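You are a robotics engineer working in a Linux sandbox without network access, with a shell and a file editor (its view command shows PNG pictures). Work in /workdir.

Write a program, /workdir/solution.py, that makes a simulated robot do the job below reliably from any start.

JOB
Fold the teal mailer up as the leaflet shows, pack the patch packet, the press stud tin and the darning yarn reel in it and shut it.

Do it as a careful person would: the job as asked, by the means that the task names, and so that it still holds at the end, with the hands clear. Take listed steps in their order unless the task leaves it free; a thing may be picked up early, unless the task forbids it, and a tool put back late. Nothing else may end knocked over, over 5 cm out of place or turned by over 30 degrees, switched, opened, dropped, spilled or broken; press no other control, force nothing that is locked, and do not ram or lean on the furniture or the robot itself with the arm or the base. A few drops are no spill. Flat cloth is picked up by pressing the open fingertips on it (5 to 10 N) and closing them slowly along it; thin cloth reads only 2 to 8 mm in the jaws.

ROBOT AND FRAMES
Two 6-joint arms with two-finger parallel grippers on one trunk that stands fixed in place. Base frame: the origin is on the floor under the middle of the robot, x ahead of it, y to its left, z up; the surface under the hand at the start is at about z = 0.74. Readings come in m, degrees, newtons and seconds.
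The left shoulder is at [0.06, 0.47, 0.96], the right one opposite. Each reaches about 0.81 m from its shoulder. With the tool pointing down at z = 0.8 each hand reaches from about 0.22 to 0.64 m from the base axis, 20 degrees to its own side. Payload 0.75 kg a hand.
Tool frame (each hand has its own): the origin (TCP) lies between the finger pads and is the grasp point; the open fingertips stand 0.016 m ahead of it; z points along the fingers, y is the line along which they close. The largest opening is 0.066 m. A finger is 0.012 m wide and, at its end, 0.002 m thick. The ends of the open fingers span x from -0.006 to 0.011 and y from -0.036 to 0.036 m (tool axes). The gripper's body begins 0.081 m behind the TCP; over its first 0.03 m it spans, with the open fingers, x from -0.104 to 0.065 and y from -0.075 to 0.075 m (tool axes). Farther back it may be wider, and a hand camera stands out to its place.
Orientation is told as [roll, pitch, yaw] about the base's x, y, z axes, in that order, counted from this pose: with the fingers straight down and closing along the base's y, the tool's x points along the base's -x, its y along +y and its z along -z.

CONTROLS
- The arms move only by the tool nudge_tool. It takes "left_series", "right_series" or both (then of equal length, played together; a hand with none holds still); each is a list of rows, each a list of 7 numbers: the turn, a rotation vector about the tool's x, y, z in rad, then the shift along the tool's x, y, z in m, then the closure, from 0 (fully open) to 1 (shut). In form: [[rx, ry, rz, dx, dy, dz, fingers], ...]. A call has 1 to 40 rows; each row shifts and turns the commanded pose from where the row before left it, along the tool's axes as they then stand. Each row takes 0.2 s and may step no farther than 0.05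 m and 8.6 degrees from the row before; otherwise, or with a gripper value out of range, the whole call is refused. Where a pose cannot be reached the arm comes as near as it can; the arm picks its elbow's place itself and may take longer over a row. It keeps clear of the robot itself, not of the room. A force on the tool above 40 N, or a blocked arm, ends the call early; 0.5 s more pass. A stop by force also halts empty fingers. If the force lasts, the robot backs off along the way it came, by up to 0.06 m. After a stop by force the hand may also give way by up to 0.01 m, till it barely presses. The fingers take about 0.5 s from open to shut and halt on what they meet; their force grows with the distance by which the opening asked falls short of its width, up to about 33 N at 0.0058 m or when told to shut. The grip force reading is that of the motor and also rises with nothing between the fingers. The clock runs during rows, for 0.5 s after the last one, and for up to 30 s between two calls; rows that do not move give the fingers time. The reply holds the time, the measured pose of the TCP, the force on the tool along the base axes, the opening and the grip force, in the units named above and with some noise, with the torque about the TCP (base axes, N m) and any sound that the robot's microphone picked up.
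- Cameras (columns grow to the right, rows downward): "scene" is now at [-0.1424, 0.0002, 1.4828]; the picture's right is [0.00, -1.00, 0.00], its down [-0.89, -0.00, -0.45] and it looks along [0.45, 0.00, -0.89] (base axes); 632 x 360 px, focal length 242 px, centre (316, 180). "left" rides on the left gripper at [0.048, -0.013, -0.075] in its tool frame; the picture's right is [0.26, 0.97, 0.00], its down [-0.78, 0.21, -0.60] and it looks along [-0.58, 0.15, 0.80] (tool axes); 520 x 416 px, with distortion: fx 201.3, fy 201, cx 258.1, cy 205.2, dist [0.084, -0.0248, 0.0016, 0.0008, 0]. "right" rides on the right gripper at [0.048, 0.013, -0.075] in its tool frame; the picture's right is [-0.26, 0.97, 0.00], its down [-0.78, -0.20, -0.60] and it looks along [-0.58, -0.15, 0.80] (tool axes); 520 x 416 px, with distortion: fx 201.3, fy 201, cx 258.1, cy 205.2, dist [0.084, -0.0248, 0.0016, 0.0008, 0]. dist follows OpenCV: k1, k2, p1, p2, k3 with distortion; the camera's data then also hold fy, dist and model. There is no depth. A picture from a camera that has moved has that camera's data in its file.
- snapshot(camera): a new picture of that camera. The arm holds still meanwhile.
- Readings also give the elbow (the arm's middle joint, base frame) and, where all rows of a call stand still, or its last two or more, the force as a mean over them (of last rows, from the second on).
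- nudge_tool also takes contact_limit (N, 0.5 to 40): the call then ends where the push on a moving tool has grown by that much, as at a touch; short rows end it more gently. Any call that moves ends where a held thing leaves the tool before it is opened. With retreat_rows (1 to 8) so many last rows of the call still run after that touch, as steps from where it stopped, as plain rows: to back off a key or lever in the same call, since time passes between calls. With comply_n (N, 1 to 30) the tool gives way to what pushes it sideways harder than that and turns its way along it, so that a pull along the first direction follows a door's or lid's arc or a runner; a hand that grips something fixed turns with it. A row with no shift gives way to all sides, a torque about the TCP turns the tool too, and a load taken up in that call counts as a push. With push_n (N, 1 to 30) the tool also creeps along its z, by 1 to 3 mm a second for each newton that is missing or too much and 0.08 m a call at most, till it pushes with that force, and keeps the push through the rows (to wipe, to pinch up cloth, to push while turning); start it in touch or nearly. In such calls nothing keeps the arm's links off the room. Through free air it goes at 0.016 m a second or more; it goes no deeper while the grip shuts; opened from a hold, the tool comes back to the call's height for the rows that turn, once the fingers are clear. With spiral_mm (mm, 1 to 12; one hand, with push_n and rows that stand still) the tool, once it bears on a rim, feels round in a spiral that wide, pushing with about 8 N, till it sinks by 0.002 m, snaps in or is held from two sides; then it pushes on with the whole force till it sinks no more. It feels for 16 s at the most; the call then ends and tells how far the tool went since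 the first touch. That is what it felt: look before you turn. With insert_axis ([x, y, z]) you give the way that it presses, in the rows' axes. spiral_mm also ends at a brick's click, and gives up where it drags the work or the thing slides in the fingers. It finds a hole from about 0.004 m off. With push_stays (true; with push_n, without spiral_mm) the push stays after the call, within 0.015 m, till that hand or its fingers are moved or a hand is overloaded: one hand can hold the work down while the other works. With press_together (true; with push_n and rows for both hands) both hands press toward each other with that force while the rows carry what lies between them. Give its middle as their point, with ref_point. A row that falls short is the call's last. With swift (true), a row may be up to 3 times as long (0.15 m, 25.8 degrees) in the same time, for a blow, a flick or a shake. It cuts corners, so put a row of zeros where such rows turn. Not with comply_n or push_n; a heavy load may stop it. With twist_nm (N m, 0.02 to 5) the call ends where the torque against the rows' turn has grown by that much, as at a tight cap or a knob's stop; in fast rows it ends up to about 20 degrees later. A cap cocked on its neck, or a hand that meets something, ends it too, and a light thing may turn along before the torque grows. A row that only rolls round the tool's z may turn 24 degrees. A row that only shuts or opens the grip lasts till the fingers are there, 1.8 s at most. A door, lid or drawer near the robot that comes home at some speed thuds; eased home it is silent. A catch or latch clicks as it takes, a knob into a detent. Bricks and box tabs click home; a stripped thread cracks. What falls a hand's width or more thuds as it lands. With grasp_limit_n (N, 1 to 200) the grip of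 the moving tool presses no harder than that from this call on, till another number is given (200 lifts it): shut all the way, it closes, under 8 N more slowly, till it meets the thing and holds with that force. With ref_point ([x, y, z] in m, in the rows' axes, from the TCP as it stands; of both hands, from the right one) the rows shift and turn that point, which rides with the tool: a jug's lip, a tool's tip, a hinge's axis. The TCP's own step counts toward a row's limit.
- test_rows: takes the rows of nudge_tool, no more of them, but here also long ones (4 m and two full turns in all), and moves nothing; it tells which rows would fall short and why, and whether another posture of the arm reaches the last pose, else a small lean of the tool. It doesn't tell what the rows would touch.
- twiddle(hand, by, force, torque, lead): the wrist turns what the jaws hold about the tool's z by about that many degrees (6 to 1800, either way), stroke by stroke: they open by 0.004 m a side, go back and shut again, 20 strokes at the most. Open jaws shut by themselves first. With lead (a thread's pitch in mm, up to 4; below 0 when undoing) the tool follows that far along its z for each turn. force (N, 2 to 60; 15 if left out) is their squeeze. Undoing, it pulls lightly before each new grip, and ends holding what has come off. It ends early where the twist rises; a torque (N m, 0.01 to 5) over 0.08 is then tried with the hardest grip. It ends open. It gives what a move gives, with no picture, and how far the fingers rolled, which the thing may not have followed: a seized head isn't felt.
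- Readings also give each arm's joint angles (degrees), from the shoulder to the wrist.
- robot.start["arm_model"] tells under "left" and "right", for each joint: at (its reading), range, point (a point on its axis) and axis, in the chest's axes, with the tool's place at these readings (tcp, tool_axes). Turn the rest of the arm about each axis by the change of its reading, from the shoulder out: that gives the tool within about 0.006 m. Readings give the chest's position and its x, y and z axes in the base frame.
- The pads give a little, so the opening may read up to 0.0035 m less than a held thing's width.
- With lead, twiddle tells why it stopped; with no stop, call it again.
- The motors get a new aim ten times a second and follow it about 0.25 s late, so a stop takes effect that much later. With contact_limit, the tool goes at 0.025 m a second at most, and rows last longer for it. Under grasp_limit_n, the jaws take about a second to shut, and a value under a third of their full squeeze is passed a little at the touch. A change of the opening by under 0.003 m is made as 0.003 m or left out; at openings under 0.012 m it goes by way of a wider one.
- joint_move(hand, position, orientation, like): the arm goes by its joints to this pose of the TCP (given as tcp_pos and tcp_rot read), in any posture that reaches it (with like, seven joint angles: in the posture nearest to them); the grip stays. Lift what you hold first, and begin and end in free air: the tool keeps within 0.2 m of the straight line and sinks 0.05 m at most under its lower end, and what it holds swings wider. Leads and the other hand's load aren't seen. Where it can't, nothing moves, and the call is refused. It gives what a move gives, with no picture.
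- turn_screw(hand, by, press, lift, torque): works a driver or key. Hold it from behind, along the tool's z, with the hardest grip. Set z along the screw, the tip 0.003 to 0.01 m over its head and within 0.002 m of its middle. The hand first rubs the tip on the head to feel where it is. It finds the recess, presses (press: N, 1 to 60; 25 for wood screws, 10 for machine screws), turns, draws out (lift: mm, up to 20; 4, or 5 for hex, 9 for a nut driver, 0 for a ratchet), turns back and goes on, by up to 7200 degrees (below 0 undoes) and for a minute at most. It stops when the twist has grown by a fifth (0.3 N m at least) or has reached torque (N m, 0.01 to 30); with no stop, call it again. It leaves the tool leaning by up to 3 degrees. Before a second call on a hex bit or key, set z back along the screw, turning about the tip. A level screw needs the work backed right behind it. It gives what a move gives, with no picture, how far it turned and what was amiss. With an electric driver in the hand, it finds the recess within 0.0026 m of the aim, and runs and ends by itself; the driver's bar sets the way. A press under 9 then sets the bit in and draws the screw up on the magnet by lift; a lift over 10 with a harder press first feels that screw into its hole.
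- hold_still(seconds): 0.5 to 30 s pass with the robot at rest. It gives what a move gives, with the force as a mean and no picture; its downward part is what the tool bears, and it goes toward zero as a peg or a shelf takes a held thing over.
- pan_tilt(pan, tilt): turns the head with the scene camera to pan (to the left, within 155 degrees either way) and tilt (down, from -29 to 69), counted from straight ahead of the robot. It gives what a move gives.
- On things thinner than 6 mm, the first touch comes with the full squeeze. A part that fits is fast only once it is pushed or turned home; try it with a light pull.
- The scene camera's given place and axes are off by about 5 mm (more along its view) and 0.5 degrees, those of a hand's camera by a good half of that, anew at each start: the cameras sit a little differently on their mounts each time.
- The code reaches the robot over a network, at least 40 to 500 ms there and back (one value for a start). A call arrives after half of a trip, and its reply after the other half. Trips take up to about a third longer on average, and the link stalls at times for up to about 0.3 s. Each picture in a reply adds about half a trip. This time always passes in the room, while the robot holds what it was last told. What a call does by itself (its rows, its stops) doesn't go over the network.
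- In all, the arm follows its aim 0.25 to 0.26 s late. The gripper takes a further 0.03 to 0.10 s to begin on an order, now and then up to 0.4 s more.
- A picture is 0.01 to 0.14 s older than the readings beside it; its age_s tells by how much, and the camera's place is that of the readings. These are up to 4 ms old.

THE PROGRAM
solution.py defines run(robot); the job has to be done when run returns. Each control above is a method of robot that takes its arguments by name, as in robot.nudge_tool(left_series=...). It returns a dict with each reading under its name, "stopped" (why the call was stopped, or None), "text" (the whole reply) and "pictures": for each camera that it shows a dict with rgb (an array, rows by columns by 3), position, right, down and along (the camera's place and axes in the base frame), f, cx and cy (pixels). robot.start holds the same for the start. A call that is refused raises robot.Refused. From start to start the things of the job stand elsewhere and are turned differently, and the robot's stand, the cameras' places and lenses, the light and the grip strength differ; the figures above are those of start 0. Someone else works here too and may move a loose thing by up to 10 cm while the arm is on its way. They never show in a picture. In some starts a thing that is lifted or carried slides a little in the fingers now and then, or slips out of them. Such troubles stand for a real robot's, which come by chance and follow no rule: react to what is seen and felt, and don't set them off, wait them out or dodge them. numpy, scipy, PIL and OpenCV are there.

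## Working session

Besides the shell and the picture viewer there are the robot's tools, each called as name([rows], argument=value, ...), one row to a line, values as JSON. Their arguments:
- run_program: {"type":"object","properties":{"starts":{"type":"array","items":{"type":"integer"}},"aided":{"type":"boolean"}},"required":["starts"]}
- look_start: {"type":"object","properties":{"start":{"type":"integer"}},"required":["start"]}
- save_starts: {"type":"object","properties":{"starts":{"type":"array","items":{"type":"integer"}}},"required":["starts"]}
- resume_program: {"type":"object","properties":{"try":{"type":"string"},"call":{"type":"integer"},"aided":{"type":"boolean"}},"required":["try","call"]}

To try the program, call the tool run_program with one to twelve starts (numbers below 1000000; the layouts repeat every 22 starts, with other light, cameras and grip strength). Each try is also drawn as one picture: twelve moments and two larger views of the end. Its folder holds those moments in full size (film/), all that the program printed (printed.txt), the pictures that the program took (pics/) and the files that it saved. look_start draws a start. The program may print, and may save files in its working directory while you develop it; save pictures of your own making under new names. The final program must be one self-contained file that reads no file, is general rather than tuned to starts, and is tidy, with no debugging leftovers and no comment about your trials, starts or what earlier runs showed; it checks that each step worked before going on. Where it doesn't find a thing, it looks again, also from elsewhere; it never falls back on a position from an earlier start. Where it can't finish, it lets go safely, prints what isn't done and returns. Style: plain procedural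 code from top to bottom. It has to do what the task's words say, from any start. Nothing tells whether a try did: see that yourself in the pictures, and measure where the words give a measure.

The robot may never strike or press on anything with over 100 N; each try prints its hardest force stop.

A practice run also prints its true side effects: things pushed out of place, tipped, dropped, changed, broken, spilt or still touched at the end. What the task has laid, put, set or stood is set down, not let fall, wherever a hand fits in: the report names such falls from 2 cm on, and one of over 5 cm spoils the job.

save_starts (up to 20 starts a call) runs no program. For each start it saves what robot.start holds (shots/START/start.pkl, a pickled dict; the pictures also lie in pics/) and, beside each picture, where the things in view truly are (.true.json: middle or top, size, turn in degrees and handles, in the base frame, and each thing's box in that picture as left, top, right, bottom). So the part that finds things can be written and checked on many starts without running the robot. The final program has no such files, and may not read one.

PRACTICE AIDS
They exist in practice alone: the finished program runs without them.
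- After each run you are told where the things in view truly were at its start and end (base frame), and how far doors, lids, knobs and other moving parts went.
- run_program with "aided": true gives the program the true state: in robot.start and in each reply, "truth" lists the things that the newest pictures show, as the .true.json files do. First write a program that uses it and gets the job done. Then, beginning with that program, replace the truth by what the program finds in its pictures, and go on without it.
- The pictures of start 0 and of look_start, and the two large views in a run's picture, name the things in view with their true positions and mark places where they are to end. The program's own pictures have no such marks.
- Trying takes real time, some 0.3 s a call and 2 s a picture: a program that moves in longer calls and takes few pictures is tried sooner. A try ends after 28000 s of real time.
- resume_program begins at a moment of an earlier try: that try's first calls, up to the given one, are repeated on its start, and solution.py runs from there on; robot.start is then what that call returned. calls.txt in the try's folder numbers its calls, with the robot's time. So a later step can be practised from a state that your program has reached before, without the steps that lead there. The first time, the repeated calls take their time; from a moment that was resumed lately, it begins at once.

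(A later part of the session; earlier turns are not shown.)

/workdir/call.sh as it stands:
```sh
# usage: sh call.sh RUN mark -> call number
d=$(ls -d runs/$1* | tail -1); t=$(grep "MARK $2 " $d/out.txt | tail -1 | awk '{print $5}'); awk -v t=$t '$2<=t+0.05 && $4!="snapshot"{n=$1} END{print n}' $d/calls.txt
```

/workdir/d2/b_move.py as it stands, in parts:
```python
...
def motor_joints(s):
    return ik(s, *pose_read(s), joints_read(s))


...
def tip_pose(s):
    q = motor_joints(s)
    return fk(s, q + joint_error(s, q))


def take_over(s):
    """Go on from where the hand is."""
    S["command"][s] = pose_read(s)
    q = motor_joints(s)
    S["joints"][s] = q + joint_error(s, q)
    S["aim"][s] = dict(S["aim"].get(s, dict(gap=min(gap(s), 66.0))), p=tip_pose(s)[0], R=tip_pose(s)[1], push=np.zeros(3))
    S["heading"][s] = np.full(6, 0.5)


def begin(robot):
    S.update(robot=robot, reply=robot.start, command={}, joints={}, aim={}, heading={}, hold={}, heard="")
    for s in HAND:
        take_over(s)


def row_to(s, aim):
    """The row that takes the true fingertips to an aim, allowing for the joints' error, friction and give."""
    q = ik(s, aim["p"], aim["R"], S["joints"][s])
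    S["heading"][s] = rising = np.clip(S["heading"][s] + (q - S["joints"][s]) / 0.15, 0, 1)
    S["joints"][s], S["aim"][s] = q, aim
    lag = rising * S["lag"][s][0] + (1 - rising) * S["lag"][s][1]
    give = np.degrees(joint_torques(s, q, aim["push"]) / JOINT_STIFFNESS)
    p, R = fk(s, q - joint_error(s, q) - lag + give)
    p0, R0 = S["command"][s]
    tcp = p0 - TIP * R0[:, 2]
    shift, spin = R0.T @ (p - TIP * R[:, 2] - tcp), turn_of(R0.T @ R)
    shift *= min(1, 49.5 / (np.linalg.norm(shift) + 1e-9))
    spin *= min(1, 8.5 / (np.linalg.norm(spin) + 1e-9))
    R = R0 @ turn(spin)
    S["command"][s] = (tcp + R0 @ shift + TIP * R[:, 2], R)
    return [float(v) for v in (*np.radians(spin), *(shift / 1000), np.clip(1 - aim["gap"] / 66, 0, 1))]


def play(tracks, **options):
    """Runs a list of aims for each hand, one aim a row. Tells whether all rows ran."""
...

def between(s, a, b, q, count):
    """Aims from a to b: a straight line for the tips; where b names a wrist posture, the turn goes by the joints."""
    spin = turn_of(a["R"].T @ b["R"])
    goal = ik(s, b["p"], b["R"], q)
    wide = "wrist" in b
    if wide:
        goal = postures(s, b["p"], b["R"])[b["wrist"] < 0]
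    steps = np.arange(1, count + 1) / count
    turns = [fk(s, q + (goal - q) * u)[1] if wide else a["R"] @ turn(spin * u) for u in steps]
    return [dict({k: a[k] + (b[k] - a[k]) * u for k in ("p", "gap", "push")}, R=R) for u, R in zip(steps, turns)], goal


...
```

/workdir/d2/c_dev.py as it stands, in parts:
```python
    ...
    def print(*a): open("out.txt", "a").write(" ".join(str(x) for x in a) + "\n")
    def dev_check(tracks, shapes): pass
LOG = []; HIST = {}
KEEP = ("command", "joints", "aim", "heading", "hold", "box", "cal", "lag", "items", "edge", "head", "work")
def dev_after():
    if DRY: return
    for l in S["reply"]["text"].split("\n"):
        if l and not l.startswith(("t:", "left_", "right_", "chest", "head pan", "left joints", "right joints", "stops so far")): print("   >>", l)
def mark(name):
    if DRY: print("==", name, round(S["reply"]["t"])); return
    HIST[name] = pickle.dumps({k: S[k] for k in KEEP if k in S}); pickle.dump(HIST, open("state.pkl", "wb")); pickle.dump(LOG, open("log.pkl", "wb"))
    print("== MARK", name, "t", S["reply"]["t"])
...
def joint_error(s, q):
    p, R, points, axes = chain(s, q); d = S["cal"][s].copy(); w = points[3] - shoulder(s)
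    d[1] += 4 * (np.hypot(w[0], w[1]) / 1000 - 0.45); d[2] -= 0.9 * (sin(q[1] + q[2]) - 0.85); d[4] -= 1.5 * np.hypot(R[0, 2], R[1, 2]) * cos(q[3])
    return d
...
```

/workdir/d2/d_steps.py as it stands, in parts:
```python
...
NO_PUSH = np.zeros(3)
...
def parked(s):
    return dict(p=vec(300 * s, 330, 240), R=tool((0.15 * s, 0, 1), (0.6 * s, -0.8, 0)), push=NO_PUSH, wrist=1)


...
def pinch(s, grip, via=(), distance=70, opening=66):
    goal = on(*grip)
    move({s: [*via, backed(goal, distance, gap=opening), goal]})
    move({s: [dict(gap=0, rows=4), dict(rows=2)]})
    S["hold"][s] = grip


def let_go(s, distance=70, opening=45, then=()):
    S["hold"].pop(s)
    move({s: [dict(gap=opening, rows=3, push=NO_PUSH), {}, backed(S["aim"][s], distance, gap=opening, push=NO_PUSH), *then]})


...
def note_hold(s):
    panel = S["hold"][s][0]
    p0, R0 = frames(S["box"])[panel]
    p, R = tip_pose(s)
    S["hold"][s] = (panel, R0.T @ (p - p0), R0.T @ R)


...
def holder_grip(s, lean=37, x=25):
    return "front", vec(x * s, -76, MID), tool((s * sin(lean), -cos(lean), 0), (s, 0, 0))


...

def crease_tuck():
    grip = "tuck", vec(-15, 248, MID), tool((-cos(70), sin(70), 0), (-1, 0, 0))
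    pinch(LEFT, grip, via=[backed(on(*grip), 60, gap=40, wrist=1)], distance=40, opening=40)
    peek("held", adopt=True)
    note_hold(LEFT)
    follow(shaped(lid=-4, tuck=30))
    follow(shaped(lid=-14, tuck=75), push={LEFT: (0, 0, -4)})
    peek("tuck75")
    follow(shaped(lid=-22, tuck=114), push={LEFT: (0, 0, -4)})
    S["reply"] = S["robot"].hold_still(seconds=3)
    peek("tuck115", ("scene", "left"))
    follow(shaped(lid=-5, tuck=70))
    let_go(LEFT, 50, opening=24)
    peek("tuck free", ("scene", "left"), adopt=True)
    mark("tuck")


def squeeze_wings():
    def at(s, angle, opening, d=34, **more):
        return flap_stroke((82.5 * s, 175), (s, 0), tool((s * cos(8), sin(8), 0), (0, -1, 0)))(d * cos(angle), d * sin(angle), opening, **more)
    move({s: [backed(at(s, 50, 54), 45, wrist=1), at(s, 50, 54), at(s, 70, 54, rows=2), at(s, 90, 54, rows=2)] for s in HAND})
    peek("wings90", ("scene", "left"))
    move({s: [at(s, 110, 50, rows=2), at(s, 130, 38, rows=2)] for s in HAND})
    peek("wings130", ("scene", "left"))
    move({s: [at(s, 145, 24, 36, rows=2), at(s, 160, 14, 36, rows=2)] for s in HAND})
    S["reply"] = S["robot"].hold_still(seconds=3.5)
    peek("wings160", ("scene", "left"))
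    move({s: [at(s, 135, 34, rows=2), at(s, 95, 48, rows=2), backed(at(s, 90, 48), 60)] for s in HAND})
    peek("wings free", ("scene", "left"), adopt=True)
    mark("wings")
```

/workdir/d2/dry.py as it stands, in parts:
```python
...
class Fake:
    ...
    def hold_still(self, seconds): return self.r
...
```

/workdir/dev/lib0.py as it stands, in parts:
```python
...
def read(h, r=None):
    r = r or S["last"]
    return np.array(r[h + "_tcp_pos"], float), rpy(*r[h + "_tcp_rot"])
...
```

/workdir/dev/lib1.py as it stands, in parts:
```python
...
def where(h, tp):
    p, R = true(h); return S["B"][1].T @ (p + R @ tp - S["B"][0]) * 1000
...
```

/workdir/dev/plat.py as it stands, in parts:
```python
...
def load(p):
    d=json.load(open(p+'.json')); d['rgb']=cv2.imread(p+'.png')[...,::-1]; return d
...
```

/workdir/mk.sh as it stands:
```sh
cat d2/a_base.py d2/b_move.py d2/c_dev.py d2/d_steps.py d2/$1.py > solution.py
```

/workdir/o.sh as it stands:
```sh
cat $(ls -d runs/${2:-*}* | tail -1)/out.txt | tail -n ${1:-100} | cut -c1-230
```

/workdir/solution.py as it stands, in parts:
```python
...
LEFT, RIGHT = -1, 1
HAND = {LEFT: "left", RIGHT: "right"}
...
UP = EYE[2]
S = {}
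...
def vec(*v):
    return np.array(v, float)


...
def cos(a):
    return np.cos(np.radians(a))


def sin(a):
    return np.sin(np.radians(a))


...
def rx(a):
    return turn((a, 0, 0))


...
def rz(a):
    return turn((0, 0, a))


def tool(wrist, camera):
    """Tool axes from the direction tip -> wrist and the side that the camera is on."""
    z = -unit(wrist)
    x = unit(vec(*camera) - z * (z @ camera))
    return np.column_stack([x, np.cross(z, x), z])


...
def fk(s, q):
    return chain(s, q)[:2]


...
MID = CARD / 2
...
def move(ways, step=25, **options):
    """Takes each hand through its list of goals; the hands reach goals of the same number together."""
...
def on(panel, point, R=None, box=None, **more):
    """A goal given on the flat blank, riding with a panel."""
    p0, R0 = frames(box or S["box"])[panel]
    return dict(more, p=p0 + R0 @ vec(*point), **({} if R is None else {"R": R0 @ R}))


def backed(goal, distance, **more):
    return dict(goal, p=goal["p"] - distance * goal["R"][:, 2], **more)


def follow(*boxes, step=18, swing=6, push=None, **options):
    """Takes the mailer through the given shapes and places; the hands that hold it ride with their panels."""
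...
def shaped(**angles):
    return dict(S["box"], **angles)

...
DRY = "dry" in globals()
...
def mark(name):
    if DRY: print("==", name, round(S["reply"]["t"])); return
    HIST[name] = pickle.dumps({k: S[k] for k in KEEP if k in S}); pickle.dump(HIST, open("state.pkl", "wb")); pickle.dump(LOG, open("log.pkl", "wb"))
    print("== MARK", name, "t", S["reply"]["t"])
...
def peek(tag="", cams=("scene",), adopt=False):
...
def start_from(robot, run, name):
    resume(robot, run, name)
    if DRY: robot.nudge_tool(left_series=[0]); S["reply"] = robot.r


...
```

resume_program(try="029_start6", call=186, aided=true)

```text
start 6: the program ran to its end; ended at 359 s after 41 calls; force stops 0; side effects: none; picture: runs/031_start6/film.png
truly, at the start (base frame, m): teal mailer middle [0.371, -0.022, 0.741], turned -92.0 degrees; patch packet middle [0.523, 0.274, 0.749], turned 18.0 degrees; teal mailer inside top [0.375, -0.022, 0.743], turned -92.0 degrees; press stud tin middle [0.378, -0.311, 0.75], turned -125.0 degrees; darning yarn reel middle [0.505, -0.221, 0.755], turned -123.0 degrees; teal mailer right front ear middle [0.286, -0.133, 0.741], turned to -0.0 degrees (shut 90.0, open 0.0); teal mailer right outer wall middle [0.367, -0.144, 0.741], turned to -0.0 degrees (shut 90.0, open 0.0); teal mailer right wall top middle [0.367, -0.176, 0.741], turned to 0.0 degrees (shut 90.0, open 0.0); teal mailer right inner wall middle [0.366, -0.208, 0.741], turned to 0.0 degrees (shut 90.0, open 0.0); teal mailer left outer wall middle [0.375, 0.101, 0.741], turned to -0.0 degrees (shut 90.0, open 0.0); teal mailer left front ear middle [0.293, 0.094, 0.741], turned to -0.0 degrees (shut 90.0, open 0.0); teal mailer left wall top middle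 [0.376, 0.133, 0.741], turned to 0.0 degrees (shut 90.0, open 0.0); teal mailer right back ear middle [0.449, -0.138, 0.741], turned to 0.0 degrees (shut 90.0, open 0.0); teal mailer front wall middle [0.288, -0.019, 0.741], turned to 0.0 degrees (shut 90.0, open 0.0); teal mailer left inner wall middle [0.377, 0.165, 0.741], turned to 0.0 degrees (shut 90.0, open 0.0); teal mailer left back ear middle [0.456, 0.09, 0.741], turned to 0.0 degrees (shut 90.0, open 0.0)
truly, at the end (base frame, m): teal mailer middle [0.492, -0.007, 0.741], turned -92.0 degrees; patch packet middle [0.497, 0.032, 0.752], turned -3.0 degrees; teal mailer inside top [0.496, -0.008, 0.743], turned -92.0 degrees; press stud tin middle [0.509, -0.042, 0.753], turned -127.0 degrees; darning yarn reel middle [0.465, -0.014, 0.758], turned -124.0 degrees; teal mailer right lid wing middle [0.508, -0.088, 0.845], turned to 95.4 degrees (shut 90.0, open 0.0); teal mailer right wall top middle [0.49, -0.098, 0.8], turned to 83.2 degrees (shut 90.0, open 0.0); teal mailer tuck flap middle [0.499, -0.008, 0.919], turned to 26.1 degrees (shut 90.0, open 0.0); teal mailer right outer wall middle [0.489, -0.101, 0.771], turned to 89.6 degrees (shut 90.0, open 0.0); teal mailer right inner wall middle [0.49, -0.094, 0.772], turned to 96.0 degrees (shut 90.0, open 0.0); teal mailer left lid wing middle [0.512, 0.072, 0.845], turned to 94.4 degrees (shut 90.0, open 0.0); teal mailer front wall middle [0.438, -0.006, 0.77], turned to 89.5 degrees (shut 90.0, open 0.0); teal mailer lid middle [0.53, -0.008, 0.85], turned to 15.0 degrees (shut 90.0, open 0.0); teal mailer left wall top middle [0.494, 0.083, 0.8], turned to 86.0 degrees (shut 90.0, open 0.0); teal mailer left inner wall middle [0.494, 0.079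, 0.771], turned to 93.3 degrees (shut 90.0, open 0.0); teal mailer left outer wall middle [0.494, 0.086, 0.771], turned to 89.5 degrees (shut 90.0, open 0.0)
truly, parts that move: teal mailer right front ear turns from 90 (shut) to 0 (open) degrees: -0 at the start, -0 to 89.5 on the way, 89.5 at the end; teal mailer right outer wall turns from 90 (shut) to 0 (open) degrees: -0 at the start, -0 to 89.6 on the way, 89.6 at the end; teal mailer right wall top turns from 90 (shut) to 0 (open) degrees: 0 at the start, 0 to 83.2 on the way, 83.2 at the end; teal mailer right inner wall turns from 90 (shut) to 0 (open) degrees: 0 at the start, 0 to 96 on the way, 96 at the end; teal mailer left outer wall turns from 90 (shut) to 0 (open) degrees: -0 at the start, -0 to 89.5 on the way, 89.5 at the end; teal mailer left front ear turns from 90 (shut) to 0 (open) degrees: -0 at the start, -0 to 89.5 on the way, 89.5 at the end; teal mailer left wall top turns from 90 (shut) to 0 (open) degrees: 0 at the start, 0 to 86 on the way, 86 at the end; teal mailer right back ear turns from 90 (shut) to 0 (open) degrees: 0 at the start, 0 to 89.5 on the way, 89.5 at the end
```

```bash
cd /workdir && cat > oo.sh <<'E'
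sh o.sh 200 $1 | sed 's/Lfe=\(89\|90\).\? //; s/Rfe=\(89\|90\).\? //; s/Lbe=\(89\|90\).\? //; s/Rbe=\(89\|90\).\? //; s/Louter=\(89\|90\).\? Router=\(89\|90\).\? Ltop=8. Rtop=8.*//'
E
sh oo.sh 031
```

```text
held #0 t 297 p [ -0.5 375.9   0.4] r [-0.2  0.1  0.6] front=90 back=89 lid=5 
     hold left left wing dp [ 3.4 -0.8 -2.6] dr [ 0.4 -0.1  0.5] gap 2.0 err [ 3.7  2.5 -0.2] F [-3. -1.  3.]
     hold right right wing dp [-0.6 -0.5 -2.3] dr [ 0.5 -0.3 -0.1] gap 2.0 err [-0.2  1.3 -0.1] F [ 8. -9.  2.]
wings #1 t 303 p [ -0.7 377.8   0.3] r [ 0.5 -0.1 -0.3] front=89 back=89 lid=4 Lwing=55 Rwing=53 
     hold left left wing dp [0.7 1.4 6.2] dr [0.1 0.1 0.8] gap 2.0 err [5.5 0.1 1.6] F [-10.  -5.   1.]
     hold right right wing dp [-1.2  2.   4.7] dr [-0.1 -0.2 -1. ] gap 2.0 err [-4.  -1.3  2.8] F [10. -6.  2.]
wings #2 t 309 p [ -2.6 375.4   0.8] r [0.8 0.3 0.7] front=89 back=89 lid=4 Lwing=105 Rwing=54 
     hold left left wing dp [-3.6 -1.3  8.1] dr [-0.8  0.1  0.1] gap 2.0 err [ 6.9 -2.5  0.4] F [-12.  -7.  -1.]
     hold right right wing dp [-1.7  2.   4.4] dr [ 0.3 -0.4 -0.8] gap 2.0 err [-5.8 -2.1  3. ] F [ 6. -5.  2.]
wings #3 t 315 p [ -0.2 375.9   1.5] r [ 1.3 -0.5 -0.9] front=89 back=89 lid=3 Lwing=57 Rwing=104 
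     hold left left wing dp [0.9 1.7 5.9] dr [ 0.2 -0.3  0.7] gap 2.0 err [ 5.9 -1.8  3.1] F [12.  8. -5.]
     hold right right wing dp [ 2.3 -1.6  6.1] dr [-1.1 -0.3 -0.1] gap 2.0 err [-5.6 -4.1  1.5] F [12. -5. -0.]
wings free #4 t 320 p [ -0.6 376.6  -0. ] r [ 0.1  0.1 -0.3] front=89 back=89 lid=4 Lwing=59 Rwing=56 
== MARK creased t 319.9
wings90 #6 t 327 p [ -1.4 377.8   0.3] r [-0.3  0.  -0.7] front=89 back=90 lid=4 Lwing=94 Rwing=89 
wings130 #8 t 329 p [  1.  383.2  -0.1] r [ 0.2 -0.1 -0. ] front=89 back=89 lid=4 Lwing=124 Rwing=127 
wings160 #10 t 335 p [  2.5 380.    0.2] r [-0.1 -0.  -0.7] front=89? back=90 lid=4 Lwing=163 Rwing=164 
wings free #12 t 338 p [  2.1 389.3   0.1] r [ 0.  -0.  -1.4] front=90 back=90 lid=4 Lwing=94 Rwing=96 
== MARK wings t 337.6
held #13 t 344 p [  1.9 389.2   0.1] r [ 0.   0.  -1.3] front=90 back=90 lid=5 Lwing=94 Rwing=95 
     hold left tuck dp [ 1.8 -1.2 -1.8] dr [-0.1 -0.3 -0. ] gap 2.0 err [ 1.7  0.  -1.2] F [-2. -2.  6.]
tuck75 #14 t 348 p [  4.7 463.1   0.1] r [ 0.2 -0.1 -1.4] front=90 back=91 lid=24 tuck=31 Lwing=94 Rwing=95 
     hold left tuck dp [-0.8  2.5  0.7] dr [ 2.7  0.6 -0.3] gap 2.2 err [ 0.   0.7 -4.6] F [3. 1. 5.]
tuck115 #16 t 354 p [  7.6 493.9   0. ] r [ 0.3 -0.  -1.3] front=90 back=91 lid=33 tuck=54 Lwing=94 Rwing=95 
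     hold left tuck dp [-2.4  2.5 -1.4] dr [ 2.5 -0.1 -0.1] gap 2.0 err [ 0.7  1.6 -7.6] F [-8. -5.  7.]
tuck free #18 t 358 p [  7.6 492.1   0.1] r [ 0.2 -0.1 -1.5] front=90 back=91 lid=15 tuck=26 Lwing=94? Rwing=95 Louter=90? Router=90 Ltop=86? Rtop=83 Linner=93 Rinner=96
== MARK tuck t 358.1
```

```bash
cd /workdir
python3 - <<'E'
s=open('d2/d_steps.py').read()
i=s.index('def crease_tuck'); j=s.index('def squeeze_wings')
s=s[:i]+'''def crease_tuck():
    holder = holder_grip(RIGHT, 42, 56)
    pinch(RIGHT, holder, via=[dict(p=on("base", (190, -20, 130))["p"]), backed(on(*holder), 80, gap=24, wrist=1)], distance=45, opening=24)
    grip = "tuck", vec(-15, 248, MID), tool((-cos(70), sin(70), 0), (-1, 0, 0))
    pinch(LEFT, grip, via=[dict(p=on("base", (-170, 40, 220))["p"]), backed(on(*grip), 60, gap=40, wrist=1)], distance=40, opening=40)
    peek("held", adopt=True)
    for s in HAND:
        note_hold(s)
    follow(shaped(lid=-4, tuck=30), shaped(lid=-14, tuck=75))
    peek("tuck75")
    follow(shaped(lid=-22, tuck=114))
    S["reply"] = S["robot"].hold_still(seconds=3)
    peek("tuck115", ("scene", "left"))
    follow(shaped(lid=-5, tuck=70))
    let_go(LEFT, 50, opening=24)
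    peek("tuck free", ("scene", "left"), adopt=True)
    mark("tuck")


def shut_lid():
    R = tool((-0.35, 1, -0.3), (-1, 0, 0))
    def at(angle, opening, d=27, **more):
        first = vec(-15, 216.4 + d * cos(angle), MID + d * sin(angle))
        return on("lid", first - R[:, 1] * np.sign(R[2, 1]) * opening / 2, R, gap=opening, **more)
    S["box"]["lid"] = 0
    start = S["box"]["tuck"] - 12
    move({LEFT: [backed(at(start, 50), 50, wrist=1), at(start, 50), at(85, 48, rows=2), at(100, 42, rows=2)]})
    peek("100", ("scene", "left"))
    move({LEFT: [at(114, 31, rows=3), dict(rows=2)]})
    peek("114", ("scene", "left"))
    mark("straddle")
    let_go(RIGHT, 80, opening=24, then=[dict(p=on("base", (220, -30, 150))["p"])])
    peek("alone", ("scene", "left"), adopt=True)
    S["hold"][LEFT] = ("lid",)
    note_hold(LEFT)
    for lid in (30, 50, 60, 68):
        follow(shaped(lid=lid))
        peek("lid%d" % lid, ("scene", "right"))
    mark("entered")


'''+s[j:]
open('d2/d_steps.py','w').write(s)
E
cat > d2/r10.py <<'E'
def run(robot):
    start_from(robot, "031", "wings")
    if DRY: S["box"].update({"left wing": 92, "right wing": 92})
    crease_tuck()
    shut_lid()
E
sh mk.sh r10 && python3 d2/dry.py solution.py; sh call.sh 031 wings
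```

```text
  f0-14 pinch:421 Rbody=15(rail/Rwing@14) Rfing=-9(Router@14) Rjoint=6(q5=-164@2)
  f15-20 pinch:422 Rbody=15(rail/Rwing@0) Rfing=-10(Rtop@3)
  f41-46 pinch:422 Lfing=0(tuck@3)
  f47-56 crease_tuck:611 hands=22(@9) Rbody=14(rail/Rwing@4) Rfing=-10(Rtop@0)
  f57-62 crease_tuck:613 hands=11(@5) Rbody=14(rail/Rwing@0) Rfing=-10(Rtop@0) Lbody=15(rail/Ltop@5)
  f63-67 crease_tuck:616 hands=12(@0) Rbody=14(rail/Rwing@0) Rfing=-10(Rtop@0)
  f68-73 let_go:428 Lfing=2(tuck@0)
== tuck 22
  f74-101 shut_lid:629 hands=21(@7) Lfing=-3(tuck@25) Ljoint=2(q1=65@24) Lreach=-18
  f102-106 shut_lid:631 Lfing=-4(tuck@2) Lreach=6
== straddle 30
  f107-120 let_go:428 Rbody=16(rail/Rwing@0) Rfing=-9(Router@2)
  f121-126 shut_lid:639 Lfing=-4(tuck@2)
  f127-130 shut_lid:639 Lfing=-4(tuck@2)
  f131-132 shut_lid:639 Lfing=-4(tuck@0)
  f133-134 shut_lid:639 Lfing=-4(tuck@1)
== entered 40
211
```

```bash
cd /workdir && python3 - <<'E'
s=open('d2/d_steps.py').read()
s=s.replace('''    holder = holder_grip(RIGHT, 42, 56)
    pinch(RIGHT, holder, via=[dict(p=on("base", (190, -20, 130))["p"]), backed(on(*holder), 80, gap=24, wrist=1)], distance=45, opening=24)
    grip = "tuck", vec(-15, 248, MID)''','''    stop = lambda x, y, z, **more: on("base", (x, y, z), tool((0.78, 0.35, 0.55), (0.2, -0.3, -1)), gap=0, **more)
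    move({RIGHT: [stop(170, 85, 110, wrist=1), stop(45, 72, 44), stop(45, 57, 44, rows=2)]})
    grip = "tuck", vec(0, 248, MID)''')
s=s.replace('''    peek("held", adopt=True)
    for s in HAND:
        note_hold(s)
    follow(shaped(lid=-4, tuck=30)''','''    peek("held", adopt=True)
    note_hold(LEFT)
    follow(shaped(lid=-4, tuck=30)''')
s=s.replace('''    follow(shaped(lid=-5, tuck=70))
    let_go(LEFT, 50, opening=24)''','''    follow(shaped(lid=8, tuck=70))
    let_go(LEFT, 50, opening=24)''')
s=s.replace('''    S["box"]["lid"] = 0
    start = S["box"]["tuck"] - 12
    move({LEFT: [backed(at(start, 50), 50, wrist=1), at(start, 50), at(85, 48, rows=2), at(100, 42, rows=2)]})''','''    start = S["box"]["tuck"] - 12
    move({LEFT: [backed(at(start, 50), 35, wrist=1), at(start, 50), at(75, 50, rows=2)]})
    S["box"]["lid"] = 12
    move({LEFT: [at(100, 42, rows=4)]})''')
s=s.replace('''    let_go(RIGHT, 80, opening=24, then=[dict(p=on("base", (220, -30, 150))["p"])])
''','''    move({RIGHT: [dict(p=on("base", (50, 75, 48))["p"]), dict(p=on("base", (190, 80, 110))["p"])]})
''').replace('R = tool((-0.35, 1, -0.3), (-1, 0, 0))','R = tool((-0.5, 1, -0.25), (-1, 0, 0))')
open('d2/d_steps.py','w').write(s)
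E
sh mk.sh r10 && python3 d2/dry.py solution.py
```

```text
  f0-13 crease_tuck:605 Rfing=-2(Router@13)
  f34-39 pinch:422 Lfing=0(tuck@3)
  f50-55 crease_tuck:612 Lbody=16(rail/front@5)
  f60-65 let_go:428 Lfing=2(tuck@0)
== tuck 20
  f66-88 shut_lid:627 Lfing=-2(tuck@22) Lreach=18
  f89-92 shut_lid:629 Lfing=-4(tuck@3)
  f93-97 shut_lid:631 Lfing=-3(tuck@0)
== straddle 29
  f106-109 shut_lid:639 Lfing=-3(tuck@1)
  f110-113 shut_lid:639 Lfing=-3(tuck@2) Ljump=-3(@3)
  f114-115 shut_lid:639 Lfing=-3(tuck@0) Ljump=0(@0)
  f116-117 shut_lid:639 Lfing=-3(tuck@0)
== entered 37
```

resume_program(try="031_start6", call=211, aided=true)

```text
start 6: the program ran to its end; ended at 382 s after 36 calls; force stops 0; side effects: mk box lid is still touched; mk box flap is still touched; picture: runs/032_start6/film.png
truly, at the start (base frame, m): teal mailer middle [0.371, -0.022, 0.741], turned -92.0 degrees; patch packet middle [0.523, 0.274, 0.749], turned 18.0 degrees; teal mailer inside top [0.375, -0.022, 0.743], turned -92.0 degrees; press stud tin middle [0.378, -0.311, 0.75], turned -125.0 degrees; darning yarn reel middle [0.505, -0.221, 0.755], turned -123.0 degrees; teal mailer right front ear middle [0.286, -0.133, 0.741], turned to -0.0 degrees (shut 90.0, open 0.0); teal mailer right outer wall middle [0.367, -0.144, 0.741], turned to -0.0 degrees (shut 90.0, open 0.0); teal mailer right wall top middle [0.367, -0.176, 0.741], turned to 0.0 degrees (shut 90.0, open 0.0); teal mailer right inner wall middle [0.366, -0.208, 0.741], turned to 0.0 degrees (shut 90.0, open 0.0); teal mailer left outer wall middle [0.375, 0.101, 0.741], turned to -0.0 degrees (shut 90.0, open 0.0); teal mailer left front ear middle [0.293, 0.094, 0.741], turned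 to -0.0 degrees (shut 90.0, open 0.0); teal mailer left wall top middle [0.376, 0.133, 0.741], turned to 0.0 degrees (shut 90.0, open 0.0); teal mailer right back ear middle [0.449, -0.138, 0.741], turned to 0.0 degrees (shut 90.0, open 0.0); teal mailer front wall middle [0.288, -0.019, 0.741], turned to 0.0 degrees (shut 90.0, open 0.0); teal mailer left inner wall middle [0.377, 0.165, 0.741], turned to 0.0 degrees (shut 90.0, open 0.0); teal mailer left back ear middle [0.456, 0.09, 0.741], turned to 0.0 degrees (shut 90.0, open 0.0)
truly, at the end (base frame, m): teal mailer middle [0.396, -0.011, 0.741], turned -104.0 degrees; patch packet middle [0.417, 0.027, 0.752], turned -16.0 degrees; teal mailer tuck flap middle [0.356, -0.001, 0.849], turned to 94.8 degrees (shut 90.0, open 0.0); teal mailer lid middle [0.409, -0.015, 0.835], turned to 46.7 degrees (shut 90.0, open 0.0); teal mailer left lid wing middle [0.415, 0.067, 0.819], turned to 94.4 degrees (shut 90.0, open 0.0); teal mailer front wall middle [0.343, 0.002, 0.77], turned to 90.1 degrees (shut 90.0, open 0.0); teal mailer right lid wing middle [0.375, -0.089, 0.819], turned to 95.3 degrees (shut 90.0, open 0.0); teal mailer left outer wall middle [0.419, 0.079, 0.771], turned to 89.5 degrees (shut 90.0, open 0.0); teal mailer back wall middle [0.447, -0.025, 0.771], turned to 91.3 degrees (shut 90.0, open 0.0); teal mailer right wall top middle [0.373, -0.099, 0.8], turned to 83.2 degrees (shut 90.0, open 0.0); teal mailer right outer wall middle [0.373, -0.102, 0.771], turned to 89.6 degrees (shut 90.0, open 0.0); mailer leaflet middle [0.803, 0.042, 0.873], turned -96.0 degrees
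truly, parts that move: teal mailer right front ear turns from 90 (shut) to 0 (open) degrees: -0 at the start, -0 to 89.5 on the way, 89.5 at the end; teal mailer right outer wall turns from 90 (shut) to 0 (open) degrees: -0 at the start, -0 to 89.6 on the way, 89.6 at the end; teal mailer right wall top turns from 90 (shut) to 0 (open) degrees: 0 at the start, 0 to 83.2 on the way, 83.2 at the end; teal mailer right inner wall turns from 90 (shut) to 0 (open) degrees: 0 at the start, 0 to 96.1 on the way, 96.1 at the end; teal mailer left outer wall turns from 90 (shut) to 0 (open) degrees: -0 at the start, -0 to 89.5 on the way, 89.5 at the end; teal mailer left front ear turns from 90 (shut) to 0 (open) degrees: -0 at the start, -0 to 89.5 on the way, 89.5 at the end; teal mailer left wall top turns from 90 (shut) to 0 (open) degrees: 0 at the start, 0 to 86 on the way, 86 at the end; teal mailer right back ear turns from 90 (shut) to 0 (open) degrees: 0 at the start, 0 to 89.5 on the way, 89.5 at the end
```

```bash
cd /workdir && sh oo.sh 032
```

```text
held #0 t 348 p [  1.1 386.3   0.5] r [ 0.1  0.  -3.1] front=90 back=90 lid=2 Lwing=94 Rwing=95 Louter=90? Router=90 Ltop=86? Rtop=83 Linner=93 Rinner=96
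     hold left tuck dp [ 0.7 -3.  -2.5] dr [ 1.   1.2 -0.2] gap 2.0 err [ 1.7  2.6 -2.3] F [-4. -1.  4.]
tuck75 #1 t 351 p [  4.1 373.8  13.6] r [-14.2   0.9  -5.4] front=90 back=90 tuck=70 Lwing=94 Rwing=95 
     hold left tuck dp [-1.7  2.7  1.1] dr [ 4.8  1.3 -1.5] gap 2.7 err [ 4.9 -1.2  0.6] F [ 1. -1.  6.]
tuck115 #3 t 356 p [ -1.1 387.5  10.6] r [-10.8   1.  -13.4] front=90 back=89 lid=-4 tuck=106 Lwing=94 Rwing=95 
     hold left tuck dp [-3.2  2.4  0.1] dr [ 1.1 -0.6 -9.8] gap 2.0 err [ 4.6 -2.6  2.8] F [-11.  -9.   7.]
tuck free #5 t 361 p [  6.  389.9   0.1] r [  0.2  -0.1 -13.3] front=90 back=90 lid=4 tuck=60 Lwing=94 Rwing=95 Louter=90? Router=90 Ltop=86? Rtop=83 Linner=93 Rinner=96
== MARK tuck t 361.0
100 #7 t 369 p [  7.3 389.9   0.1] r [  0.2  -0.  -13.3] front=90 back=91 lid=11 tuck=92 Lwing=94 Rwing=95 
114 #9 t 372 p [  7.9 390.    0. ] r [  0.1  -0.1 -13.4] front=90 back=91 lid=10 tuck=103 Lwing=94 Rwing=95 
== MARK straddle t 371.7
alone #11 t 374 p [  8.  389.9   0.1] r [  0.   -0.  -13.4] front=90 back=91 lid=10 tuck=102 Lwing=94 Rwing=95 
lid30 #13 t 376 p [  8.  389.9   0.2] r [  0.2  -0.1 -13.3] front=90 back=91 lid=25 tuck=101 Lwing=94 Rwing=95 Louter=90 Router=90 Ltop=86? Rtop=83 Linner=93 Rinner=96
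     hold left lid dp [ 0.3  4.8 -1.7] dr [5.8 0.  0.3] gap 31.0 err [1.4 4.6 9.3] F [11. 10.  2.]
   >> left hand out of reach, approached as far as the arm can: row 4 (row 4: the arm can't take that pose from this posture; short by 0.006 m and 1.0 degrees)
lid50 #15 t 379 p [  9.7 394.8   0.3] r [  0.2   0.  -14.5] front=90 back=91 lid=43 tuck=99 Lwing=94 Rwing=95 Louter=90 Router=90 Ltop=86? Rtop=83 Linner=93? Rinner=96?
     hold left lid dp [0.1 6.2 4.7] dr [ 5.9  1.4 -0.4] gap 31.8 err [0. 0. 0.] F [-0. -1.  4.]
   >> left hand out of reach, approached as far as the arm can: row 1 (row 1: the arm can't take that pose from this posture; short by 0.026 m and 4.0 degrees)
lid60 #17 t 380 p [ 10.9 395.2   0.3] r [  0.   -0.  -14.3] front=90 back=91 lid=45 tuck=96 Lwing=94 Rwing=95 Louter=90 Router=90 Ltop=86? Rtop=83 Linner=93? Rinner=96?
     hold left lid dp [-0.6  6.8  4.9] dr [ 4.8  0.7 -0.3] gap 32.0 err [0. 0. 0.] F [-1.  1.  4.]
   >> left hand out of reach, approached as far as the arm can: row 1 (row 1: the arm can't take that pose from this posture; short by 0.042 m and 8.0 degrees)
lid68 #19 t 382 p [ 11.5 395.9   0.2] r [  0.3   0.1 -14.4] front=90 back=91 lid=47 tuck=95 Lwing=94 Rwing=95 Louter=90 Router=90 Ltop=86? Rtop=83 Linner=93? Rinner=96?
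     hold left lid dp [-0.5  7.1  4.7] dr [ 3.8  0.3 -0.1] gap 31.8 err [0. 0. 0.] F [-1.  2.  4.]
== MARK entered t 381.5
```

```bash
cd /workdir && python3 lv.py 032 1 2 3 8 9 14 15 19 c=4 s=0.8; python3 - <<'E'
import pickle
L=pickle.load(open('/workdir/runs/032_start6/log.pkl','rb'))
for e in L:
    if e['cam']=='scene': print(e['tag'],e['reply']['left_joint angles'])
E
```

```text
held [49.0, 40.5, 0.0, 52.0, 7.7, 71.0, -48.1]
tuck75 [63.8, 30.4, 0.0, 95.9, -101.2, 32.9, 37.6]
tuck115 [65.4, 45.8, 0.0, 97.0, -137.8, 65.0, 63.0]
tuck free [76.0, 30.0, 0.0, 111.7, -119.2, 59.1, 58.7]
100 [45.4, 41.1, 0.0, 59.4, 20.4, 68.0, -67.1]
114 [45.5, 40.4, 0.0, 61.5, 20.9, 66.3, -67.8]
alone [45.6, 40.4, 0.0, 61.6, 20.9, 66.2, -67.8]
lid30 [51.6, 26.5, 0.0, 90.2, 13.7, 33.1, -71.0]
lid50 [58.4, 23.3, 0.0, 108.7, -67.3, 5.1, 5.6]
lid60 [58.8, 23.5, 0.0, 109.5, -86.8, 5.0, 24.4]
lid68 [59.0, 23.6, 0.0, 109.7, -94.0, 5.0, 31.2]
```

View /workdir/v/a.png

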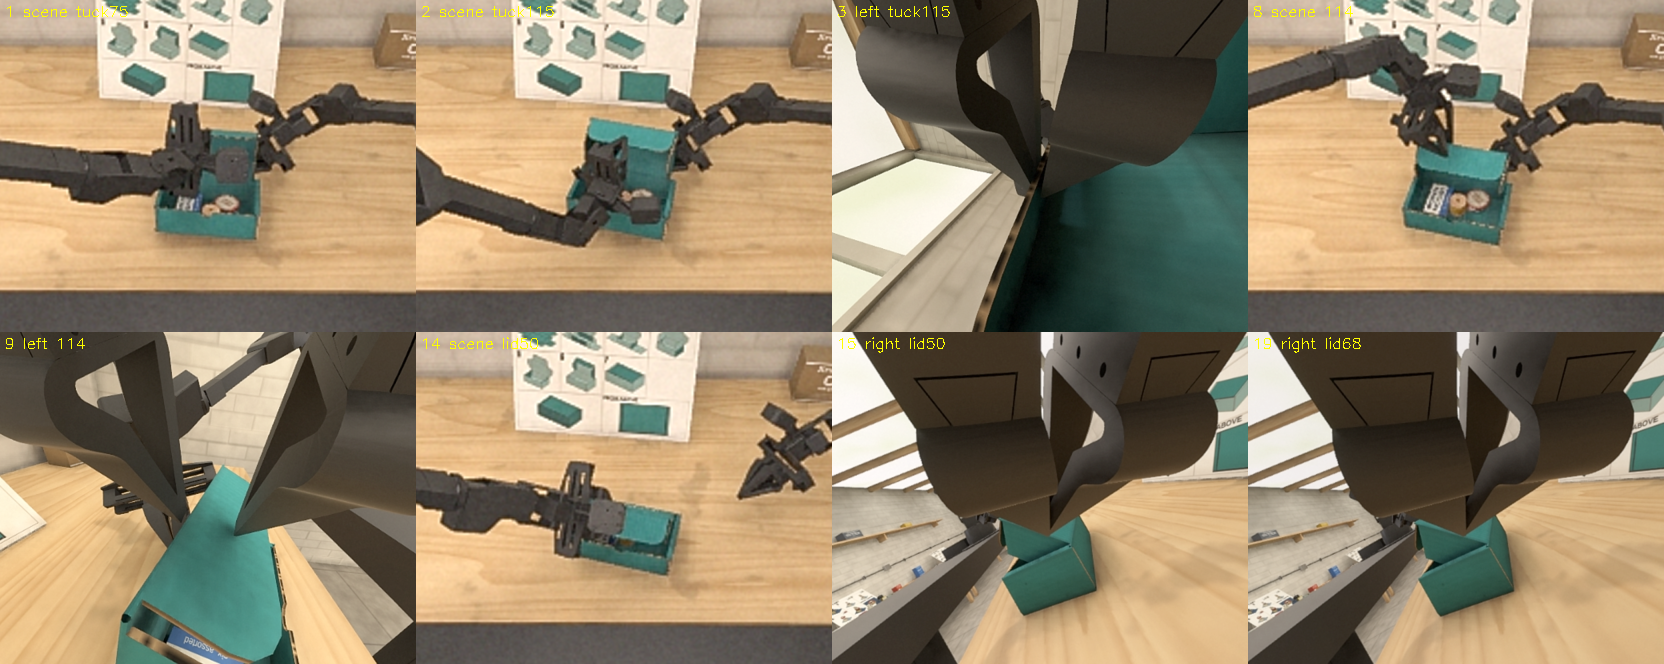

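```bash
cd /workdir
python3 - <<'E'
s=open('d2/b_move.py').read()
s=s.replace('''p, R = fk(s, q - joint_error(s, q) - lag + give)''','''p, R = fk(s, q - joint_error(s, q) - lag + give + S["trim"][s])''')
s=s.replace('''    S["heading"][s] = np.full(6, 0.5)
''','''    S["heading"][s], S["trim"][s] = np.full(6, 0.5), np.zeros(6)
''').replace('heading={}, hold={}','heading={}, trim={}, hold={}')
s=s.replace('''def between(''','''def settle(*hands, within=1.5, tries=3):
    """Trims the command until the fingertips are at their aim."""
    for _ in range(tries):
        off = [s for s in hands if np.linalg.norm(tip_pose(s)[0] - S["aim"][s]["p"]) > within]
        if not off:
            return
        for s in off:
            q = motor_joints(s)
            q += joint_error(s, q)
            missing = S["joints"][s] - q
            onward = (missing > 0) == (S["heading"][s] > 0.5)
            S["trim"][s] = S["trim"][s] + np.where(onward, missing, 0)
            S["joints"][s] = np.where(onward, S["joints"][s], q)
        play({s: [S["aim"][s]] * 2 for s in off})


def between(''')
open('d2/b_move.py','w').write(s)
s=open('d2/c_dev.py').read()
s=s.replace('''    if DRY: return
    for l in''','''    if DRY: return
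    RES.append({s: (S["joints"][s].copy(), motor_joints(s) + joint_error(s, motor_joints(s)), S["heading"][s].copy(), S["trim"][s].copy(), S["aim"][s]["push"], s in S["hold"], S["reply"]["t"], S["lag"][s].copy()) for s in HAND})
    for l in''').replace('LOG = []; HIST','RES = []; LOG = []; HIST').replace('pickle.dump(LOG, open("log.pkl", "wb"))','pickle.dump(LOG, open("log.pkl", "wb")); pickle.dump(RES, open("res.pkl", "wb"))').replace('"heading", "hold"','"heading", "trim", "hold"')
open('d2/c_dev.py','w').write(s)
s=open('d2/d_steps.py').read()
i=s.index('def crease_tuck'); j=s.index('def squeeze_wings')
s=s[:i]+'''def crease_tuck():
    stop = lambda x, y, z, **more: on("base", (x, y, z), tool((0.72, 0.45, 0.53), (0.2, -0.3, -1)), gap=0, **more)
    move({RIGHT: [stop(170, 85, 110, wrist=1), stop(34, 72, 50), stop(34, 59, 50, rows=2)]})
    grip = "tuck", vec(30, 250, MID), tool((-cos(68), sin(68), 0), (-1, 0, 0))
    pinch(LEFT, grip, via=[dict(p=on("base", (-170, 40, 220))["p"]), backed(on(*grip), 50, gap=40, wrist=1)], distance=35, opening=40)
    peek("held", adopt=True)
    note_hold(LEFT)
    follow(shaped(lid=6, tuck=30), shaped(lid=4, tuck=70), push={LEFT: (0, 0, -2)})
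    peek("tuck70")
    follow(shaped(lid=1, tuck=99), push={LEFT: (0, 0, -2)})
    S["reply"] = S["robot"].hold_still(seconds=3)
    peek("tuck99", ("scene", "left"))
    follow(shaped(lid=10, tuck=60))
    let_go(LEFT, 45, opening=24)
    peek("tuck free", ("scene", "left"), adopt=True)
    mark("tuck")


def shut_lid():
    def at(lid, angle, opening, d=27, **more):
        R = rx(-14) @ rz(np.interp(lid, (15, 40), (20, -4))) @ tool((0, 1, 0), (-1, 0, 0))
        first = vec(15, 216.4 + d * cos(angle), MID + d * sin(angle))
        return on("lid", first - R[:, 1] * np.sign(R[2, 1]) * opening / 2, R, box=shaped(lid=lid), gap=opening, **more)
    lid, start = S["box"]["lid"], S["box"]["tuck"] - 12
    move({LEFT: [backed(at(lid, start, 50), 30, wrist=1), at(lid, start, 50), at(lid + 3, 75, 50, rows=2), at(15, 100, 42, rows=3), at(20, 114, 31, rows=3)]})
    peek("114", ("scene", "left"))
    settle(LEFT)
    peek("settled", ("scene", "left"))
    mark("straddle")
    move({RIGHT: [dict(p=on("base", (50, 75, 48))["p"]), dict(p=on("base", (190, 80, 110))["p"])]})
    for lids in ((30, 40, 50), (58,), (68,)):
        move({LEFT: [at(lid, 114, 31, rows=2) for lid in lids]})
        settle(LEFT)
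        peek("lid%d" % lids[-1], ("scene", "right"))
    mark("entered")


'''+s[j:]
open('d2/d_steps.py','w').write(s)
E
sh mk.sh r10 && python3 d2/dry.py solution.py
```

```text
  f0-14 crease_tuck:622 Rbody=17(rail/Rwing@14) Rfing=0(back@14) Rjoint=3(q1=64@12)
  f15-34 pinch:438 Lreach=22
  f35-40 pinch:439 Lfing=0(tuck@3) Lreach=23
  f54-58 crease_tuck:629 Lbody=8(rail/front@4) Lplat=7
  f59-64 crease_tuck:632 Lplat=14
  f65-70 let_go:445 Lfing=2(tuck@0)
== tuck 21
  f71-97 shut_lid:644 Lfing=-8(tuck@26) Lreach=11
== straddle 27
  f98-105 shut_lid:649 Rjoint=4(q1=63@0)
  f106-111 shut_lid:651 Lfing=-10(tuck@3)
== entered 34
```

resume_program(try="031_start6", call=211, aided=true)

```text
start 6: the program ran to its end; ended at 385 s after 36 calls; force stops 0; side effects: mk box lid is still touched; mk box flap is still touched; picture: runs/033_start6/film.png
truly, at the start (base frame, m): teal mailer middle [0.371, -0.022, 0.741], turned -92.0 degrees; patch packet middle [0.523, 0.274, 0.749], turned 18.0 degrees; teal mailer inside top [0.375, -0.022, 0.743], turned -92.0 degrees; press stud tin middle [0.378, -0.311, 0.75], turned -125.0 degrees; darning yarn reel middle [0.505, -0.221, 0.755], turned -123.0 degrees; teal mailer right front ear middle [0.286, -0.133, 0.741], turned to -0.0 degrees (shut 90.0, open 0.0); teal mailer right outer wall middle [0.367, -0.144, 0.741], turned to -0.0 degrees (shut 90.0, open 0.0); teal mailer right wall top middle [0.367, -0.176, 0.741], turned to 0.0 degrees (shut 90.0, open 0.0); teal mailer right inner wall middle [0.366, -0.208, 0.741], turned to 0.0 degrees (shut 90.0, open 0.0); teal mailer left outer wall middle [0.375, 0.101, 0.741], turned to -0.0 degrees (shut 90.0, open 0.0); teal mailer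 left front ear middle [0.293, 0.094, 0.741], turned to -0.0 degrees (shut 90.0, open 0.0); teal mailer left wall top middle [0.376, 0.133, 0.741], turned to 0.0 degrees (shut 90.0, open 0.0); teal mailer right back ear middle [0.449, -0.138, 0.741], turned to 0.0 degrees (shut 90.0, open 0.0); teal mailer front wall middle [0.288, -0.019, 0.741], turned to 0.0 degrees (shut 90.0, open 0.0); teal mailer left inner wall middle [0.377, 0.165, 0.741], turned to 0.0 degrees (shut 90.0, open 0.0); teal mailer left back ear middle [0.456, 0.09, 0.741], turned to 0.0 degrees (shut 90.0, open 0.0)
truly, at the end (base frame, m): teal mailer middle [0.401, -0.005, 0.741], turned -89.0 degrees; darning yarn reel middle [0.381, -0.01, 0.758], turned -122.0 degrees; teal mailer tuck flap middle [0.349, -0.006, 0.818], turned to 93.6 degrees (shut 90.0, open 0.0); teal mailer lid middle [0.406, -0.005, 0.821], turned to 64.8 degrees (shut 90.0, open 0.0); teal mailer front wall middle [0.347, -0.006, 0.77], turned to 89.5 degrees (shut 90.0, open 0.0); teal mailer right lid wing middle [0.398, -0.085, 0.802], turned to 95.3 degrees (shut 90.0, open 0.0); teal mailer right wall top middle [0.402, -0.095, 0.8], turned to 83.2 degrees (shut 90.0, open 0.0); teal mailer right front ear middle [0.372, -0.096, 0.769], turned to 89.5 degrees (shut 90.0, open 0.0); teal mailer right inner wall middle [0.402, -0.092, 0.772], turned to 96.0 degrees (shut 90.0, open 0.0); teal mailer right outer wall middle [0.402, -0.099, 0.771], turned to 89.6 degrees (shut 90.0, open 0.0); teal mailer left wall top middle [0.4, 0.085, 0.8], turned to 86.0 degrees (shut 90.0, open 0.0); teal mailer back wall middle [0.454, -0.004, 0.771], turned to 91.3 degrees (shut 90.0, open 0.0); mailer leaflet middle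 [0.803, 0.042, 0.873], turned -96.0 degrees
truly, parts that move: teal mailer right front ear turns from 90 (shut) to 0 (open) degrees: -0 at the start, -0 to 89.5 on the way, 89.5 at the end; teal mailer right outer wall turns from 90 (shut) to 0 (open) degrees: -0 at the start, -0 to 89.6 on the way, 89.6 at the end; teal mailer right wall top turns from 90 (shut) to 0 (open) degrees: 0 at the start, 0 to 83.2 on the way, 83.2 at the end; teal mailer right inner wall turns from 90 (shut) to 0 (open) degrees: 0 at the start, 0 to 96 on the way, 96 at the end; teal mailer left outer wall turns from 90 (shut) to 0 (open) degrees: -0 at the start, -0 to 89.5 on the way, 89.5 at the end; teal mailer left front ear turns from 90 (shut) to 0 (open) degrees: -0 at the start, -0 to 89.5 on the way, 89.5 at the end; teal mailer left wall top turns from 90 (shut) to 0 (open) degrees: 0 at the start, 0 to 86 on the way, 86 at the end; teal mailer right back ear turns from 90 (shut) to 0 (open) degrees: 0 at the start, 0 to 89.5 on the way, 89.5 at the end
```

```bash
cd /workdir && sh oo.sh 033
```

```text
held #0 t 348 p [  1.9 389.1   0. ] r [ 0.1 -0.  -1.5] front=90 back=90 lid=3 Lwing=94 Rwing=95 Louter=90? Router=90? Ltop=86? Rtop=83 Linner=93? Rinner=96
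     hold left tuck dp [ 1.3  0.4 -2. ] dr [0.9 0.3 0.2] gap 2.0 err [1.3 3.7 0.6] F [-0.  1.  6.]
tuck70 #1 t 352 p [  3.9 388.6   2.5] r [-2.3  0.1 -0.7] front=90 back=90 lid=4 tuck=72 Lwing=94 Rwing=95 
     hold left tuck dp [-2.6  3.2  0.5] dr [0.3 0.  0.4] gap 2.0 err [-0.3  2.8  0.9] F [1. 0. 8.]
tuck99 #3 t 357 p [  5.9 388.1   3.7] r [-3.5  0.  -0.7] front=90 back=90 lid=2 tuck=101 Lwing=94 Rwing=95 
     hold left tuck dp [-3.2  4.1  0.5] dr [ 0.6 -0.1  0.7] gap 2.0 err [ 0.7  3.3 -0.6] F [-10.  -7.   7.]
tuck free #5 t 362 p [  5.5 389.4   0.2] r [ 0.1 -0.  -0.9] front=90 back=90 lid=7 tuck=57 Lwing=94 Rwing=95 
== MARK tuck t 361.9
114 #7 t 369 p [  7.2 390.    0.1] r [ 0.1 -0.  -0.9] front=90 back=91 lid=17 tuck=97 Lwing=94 Rwing=95 
settled #9 t 372 p [  5.7 390.8   0.2] r [ 0.3  0.1 -1.1] front=90 back=91 lid=19 tuck=115 Lwing=94 Rwing=95 
== MARK straddle t 372.4
lid50 #11 t 380 p [  6.7 395.3   0.4] r [ 0.1  0.1 -0. ] front=90 back=91 lid=45 tuck=101 Lwing=94 Rwing=95 
lid58 #13 t 383 p [  5.6 398.2   0.3] r [0.3 0.1 0.5] front=90 back=91 lid=55 tuck=97 Lwing=94? Rwing=95 Louter=90 Router=90 Ltop=86? Rtop=83 Linner=93? Rinner=96
lid68 #15 t 384 p [  5.1 401.1   0.2] r [0.2 0.  0.8] front=90 back=91 lid=65 tuck=94 Lwing=94? Rwing=95 
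== MARK entered t 384.5
```

```bash
cd /workdir && python3 - <<'E'
s=open('d2/d_steps.py').read()
i=s.index('def shut_lid'); j=s.index('def squeeze_wings')
s=s[:i]+'''def on_tuck(lid, angle, opening, d=27, **more):
    R = rx(-14) @ rz(np.interp(lid, (15, 40), (20, -4))) @ tool((0, 1, 0), (-1, 0, 0))
    first = vec(15, 216.4 + d * cos(angle), MID + d * sin(angle))
    return on("lid", first - R[:, 1] * np.sign(R[2, 1]) * opening / 2, R, box=shaped(lid=lid), gap=opening, **more)


def straddle():
    at = on_tuck
    lid, start = S["box"]["lid"], S["box"]["tuck"] - 12
    move({LEFT: [backed(at(lid, start, 50), 30, wrist=1), at(lid, start, 50), at(lid + 3, 75, 50, rows=2), at(15, 100, 42, rows=3), at(20, 114, 31, rows=3)]})
    peek("114", ("scene", "left"))
    settle(LEFT)
    peek("settled", ("scene", "left"))
    mark("straddle")


def shut_lid():
    at = on_tuck
    for lids in ((30, 40, 50), (58,), (69,)):
        move({LEFT: [at(lid, 116, 30, rows=2) for lid in lids]})
        peek("lid%d" % lids[-1], ("scene",))
        settle(LEFT)
        peek("lid%d" % lids[-1], ("scene", "left"))
    mark("entered")
    R = rx(38) @ tool((0, 0, 1), (-1, 0, 0))
    second = lambda lid, r, h, opening, **more: dict(more, R=R, gap=opening, p=on("lid", (15, 111.8 + r, -h), box=shaped(lid=lid))["p"] + R[:, 1] * np.sign(-R[1, 1]) * opening / 2)
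    move({LEFT: [second(70, 90, 0, 50, rows=3), second(80, 90, 0, 50, rows=2)]})
    peek("lid80", ("scene", "left"))
    move({LEFT: [second(80, 90, 25, 50), second(80, 90, 25, 0, rows=3)]})
    peek("off", ("scene", "left"))
    move({LEFT: [second(80, 92, 0, 0), second(92, 92, 0, 0, rows=4, push=-5 * UP)]})
    S["reply"] = S["robot"].hold_still(seconds=4)
    peek("home", ("scene", "left"))
    move({LEFT: [second(90, 92, 60, 0, push=NO_PUSH), parked(LEFT)], RIGHT: [dict(p=on("base", (50, 75, 48))["p"]), dict(p=on("base", (190, 80, 110))["p"])]})
    peek("free")
    S["reply"] = S["robot"].hold_still(seconds=10)
    peek("free")
    mark("shut")


'''+s[j:]
open('d2/d_steps.py','w').write(s)
E
cat > d2/r10.py <<'E'
def run(robot):
    start_from(robot, "033", "straddle")
    if DRY: S["box"].update({"left wing": 92, "right wing": 92, "lid": 90, "tuck":90})
    shut_lid()
E
sh mk.sh r10 && python3 d2/dry.py solution.py; sh call.sh 033 straddle
```

```text
== entered 5
  f10-14 shut_lid:664 Lfing=3(tuck@0) Lplat=20
  f19-24 shut_lid:668 Lfing=-2(lid@5)
  f25-41 shut_lid:671 Rjoint=4(q1=62@2)
== shut 15
231
```

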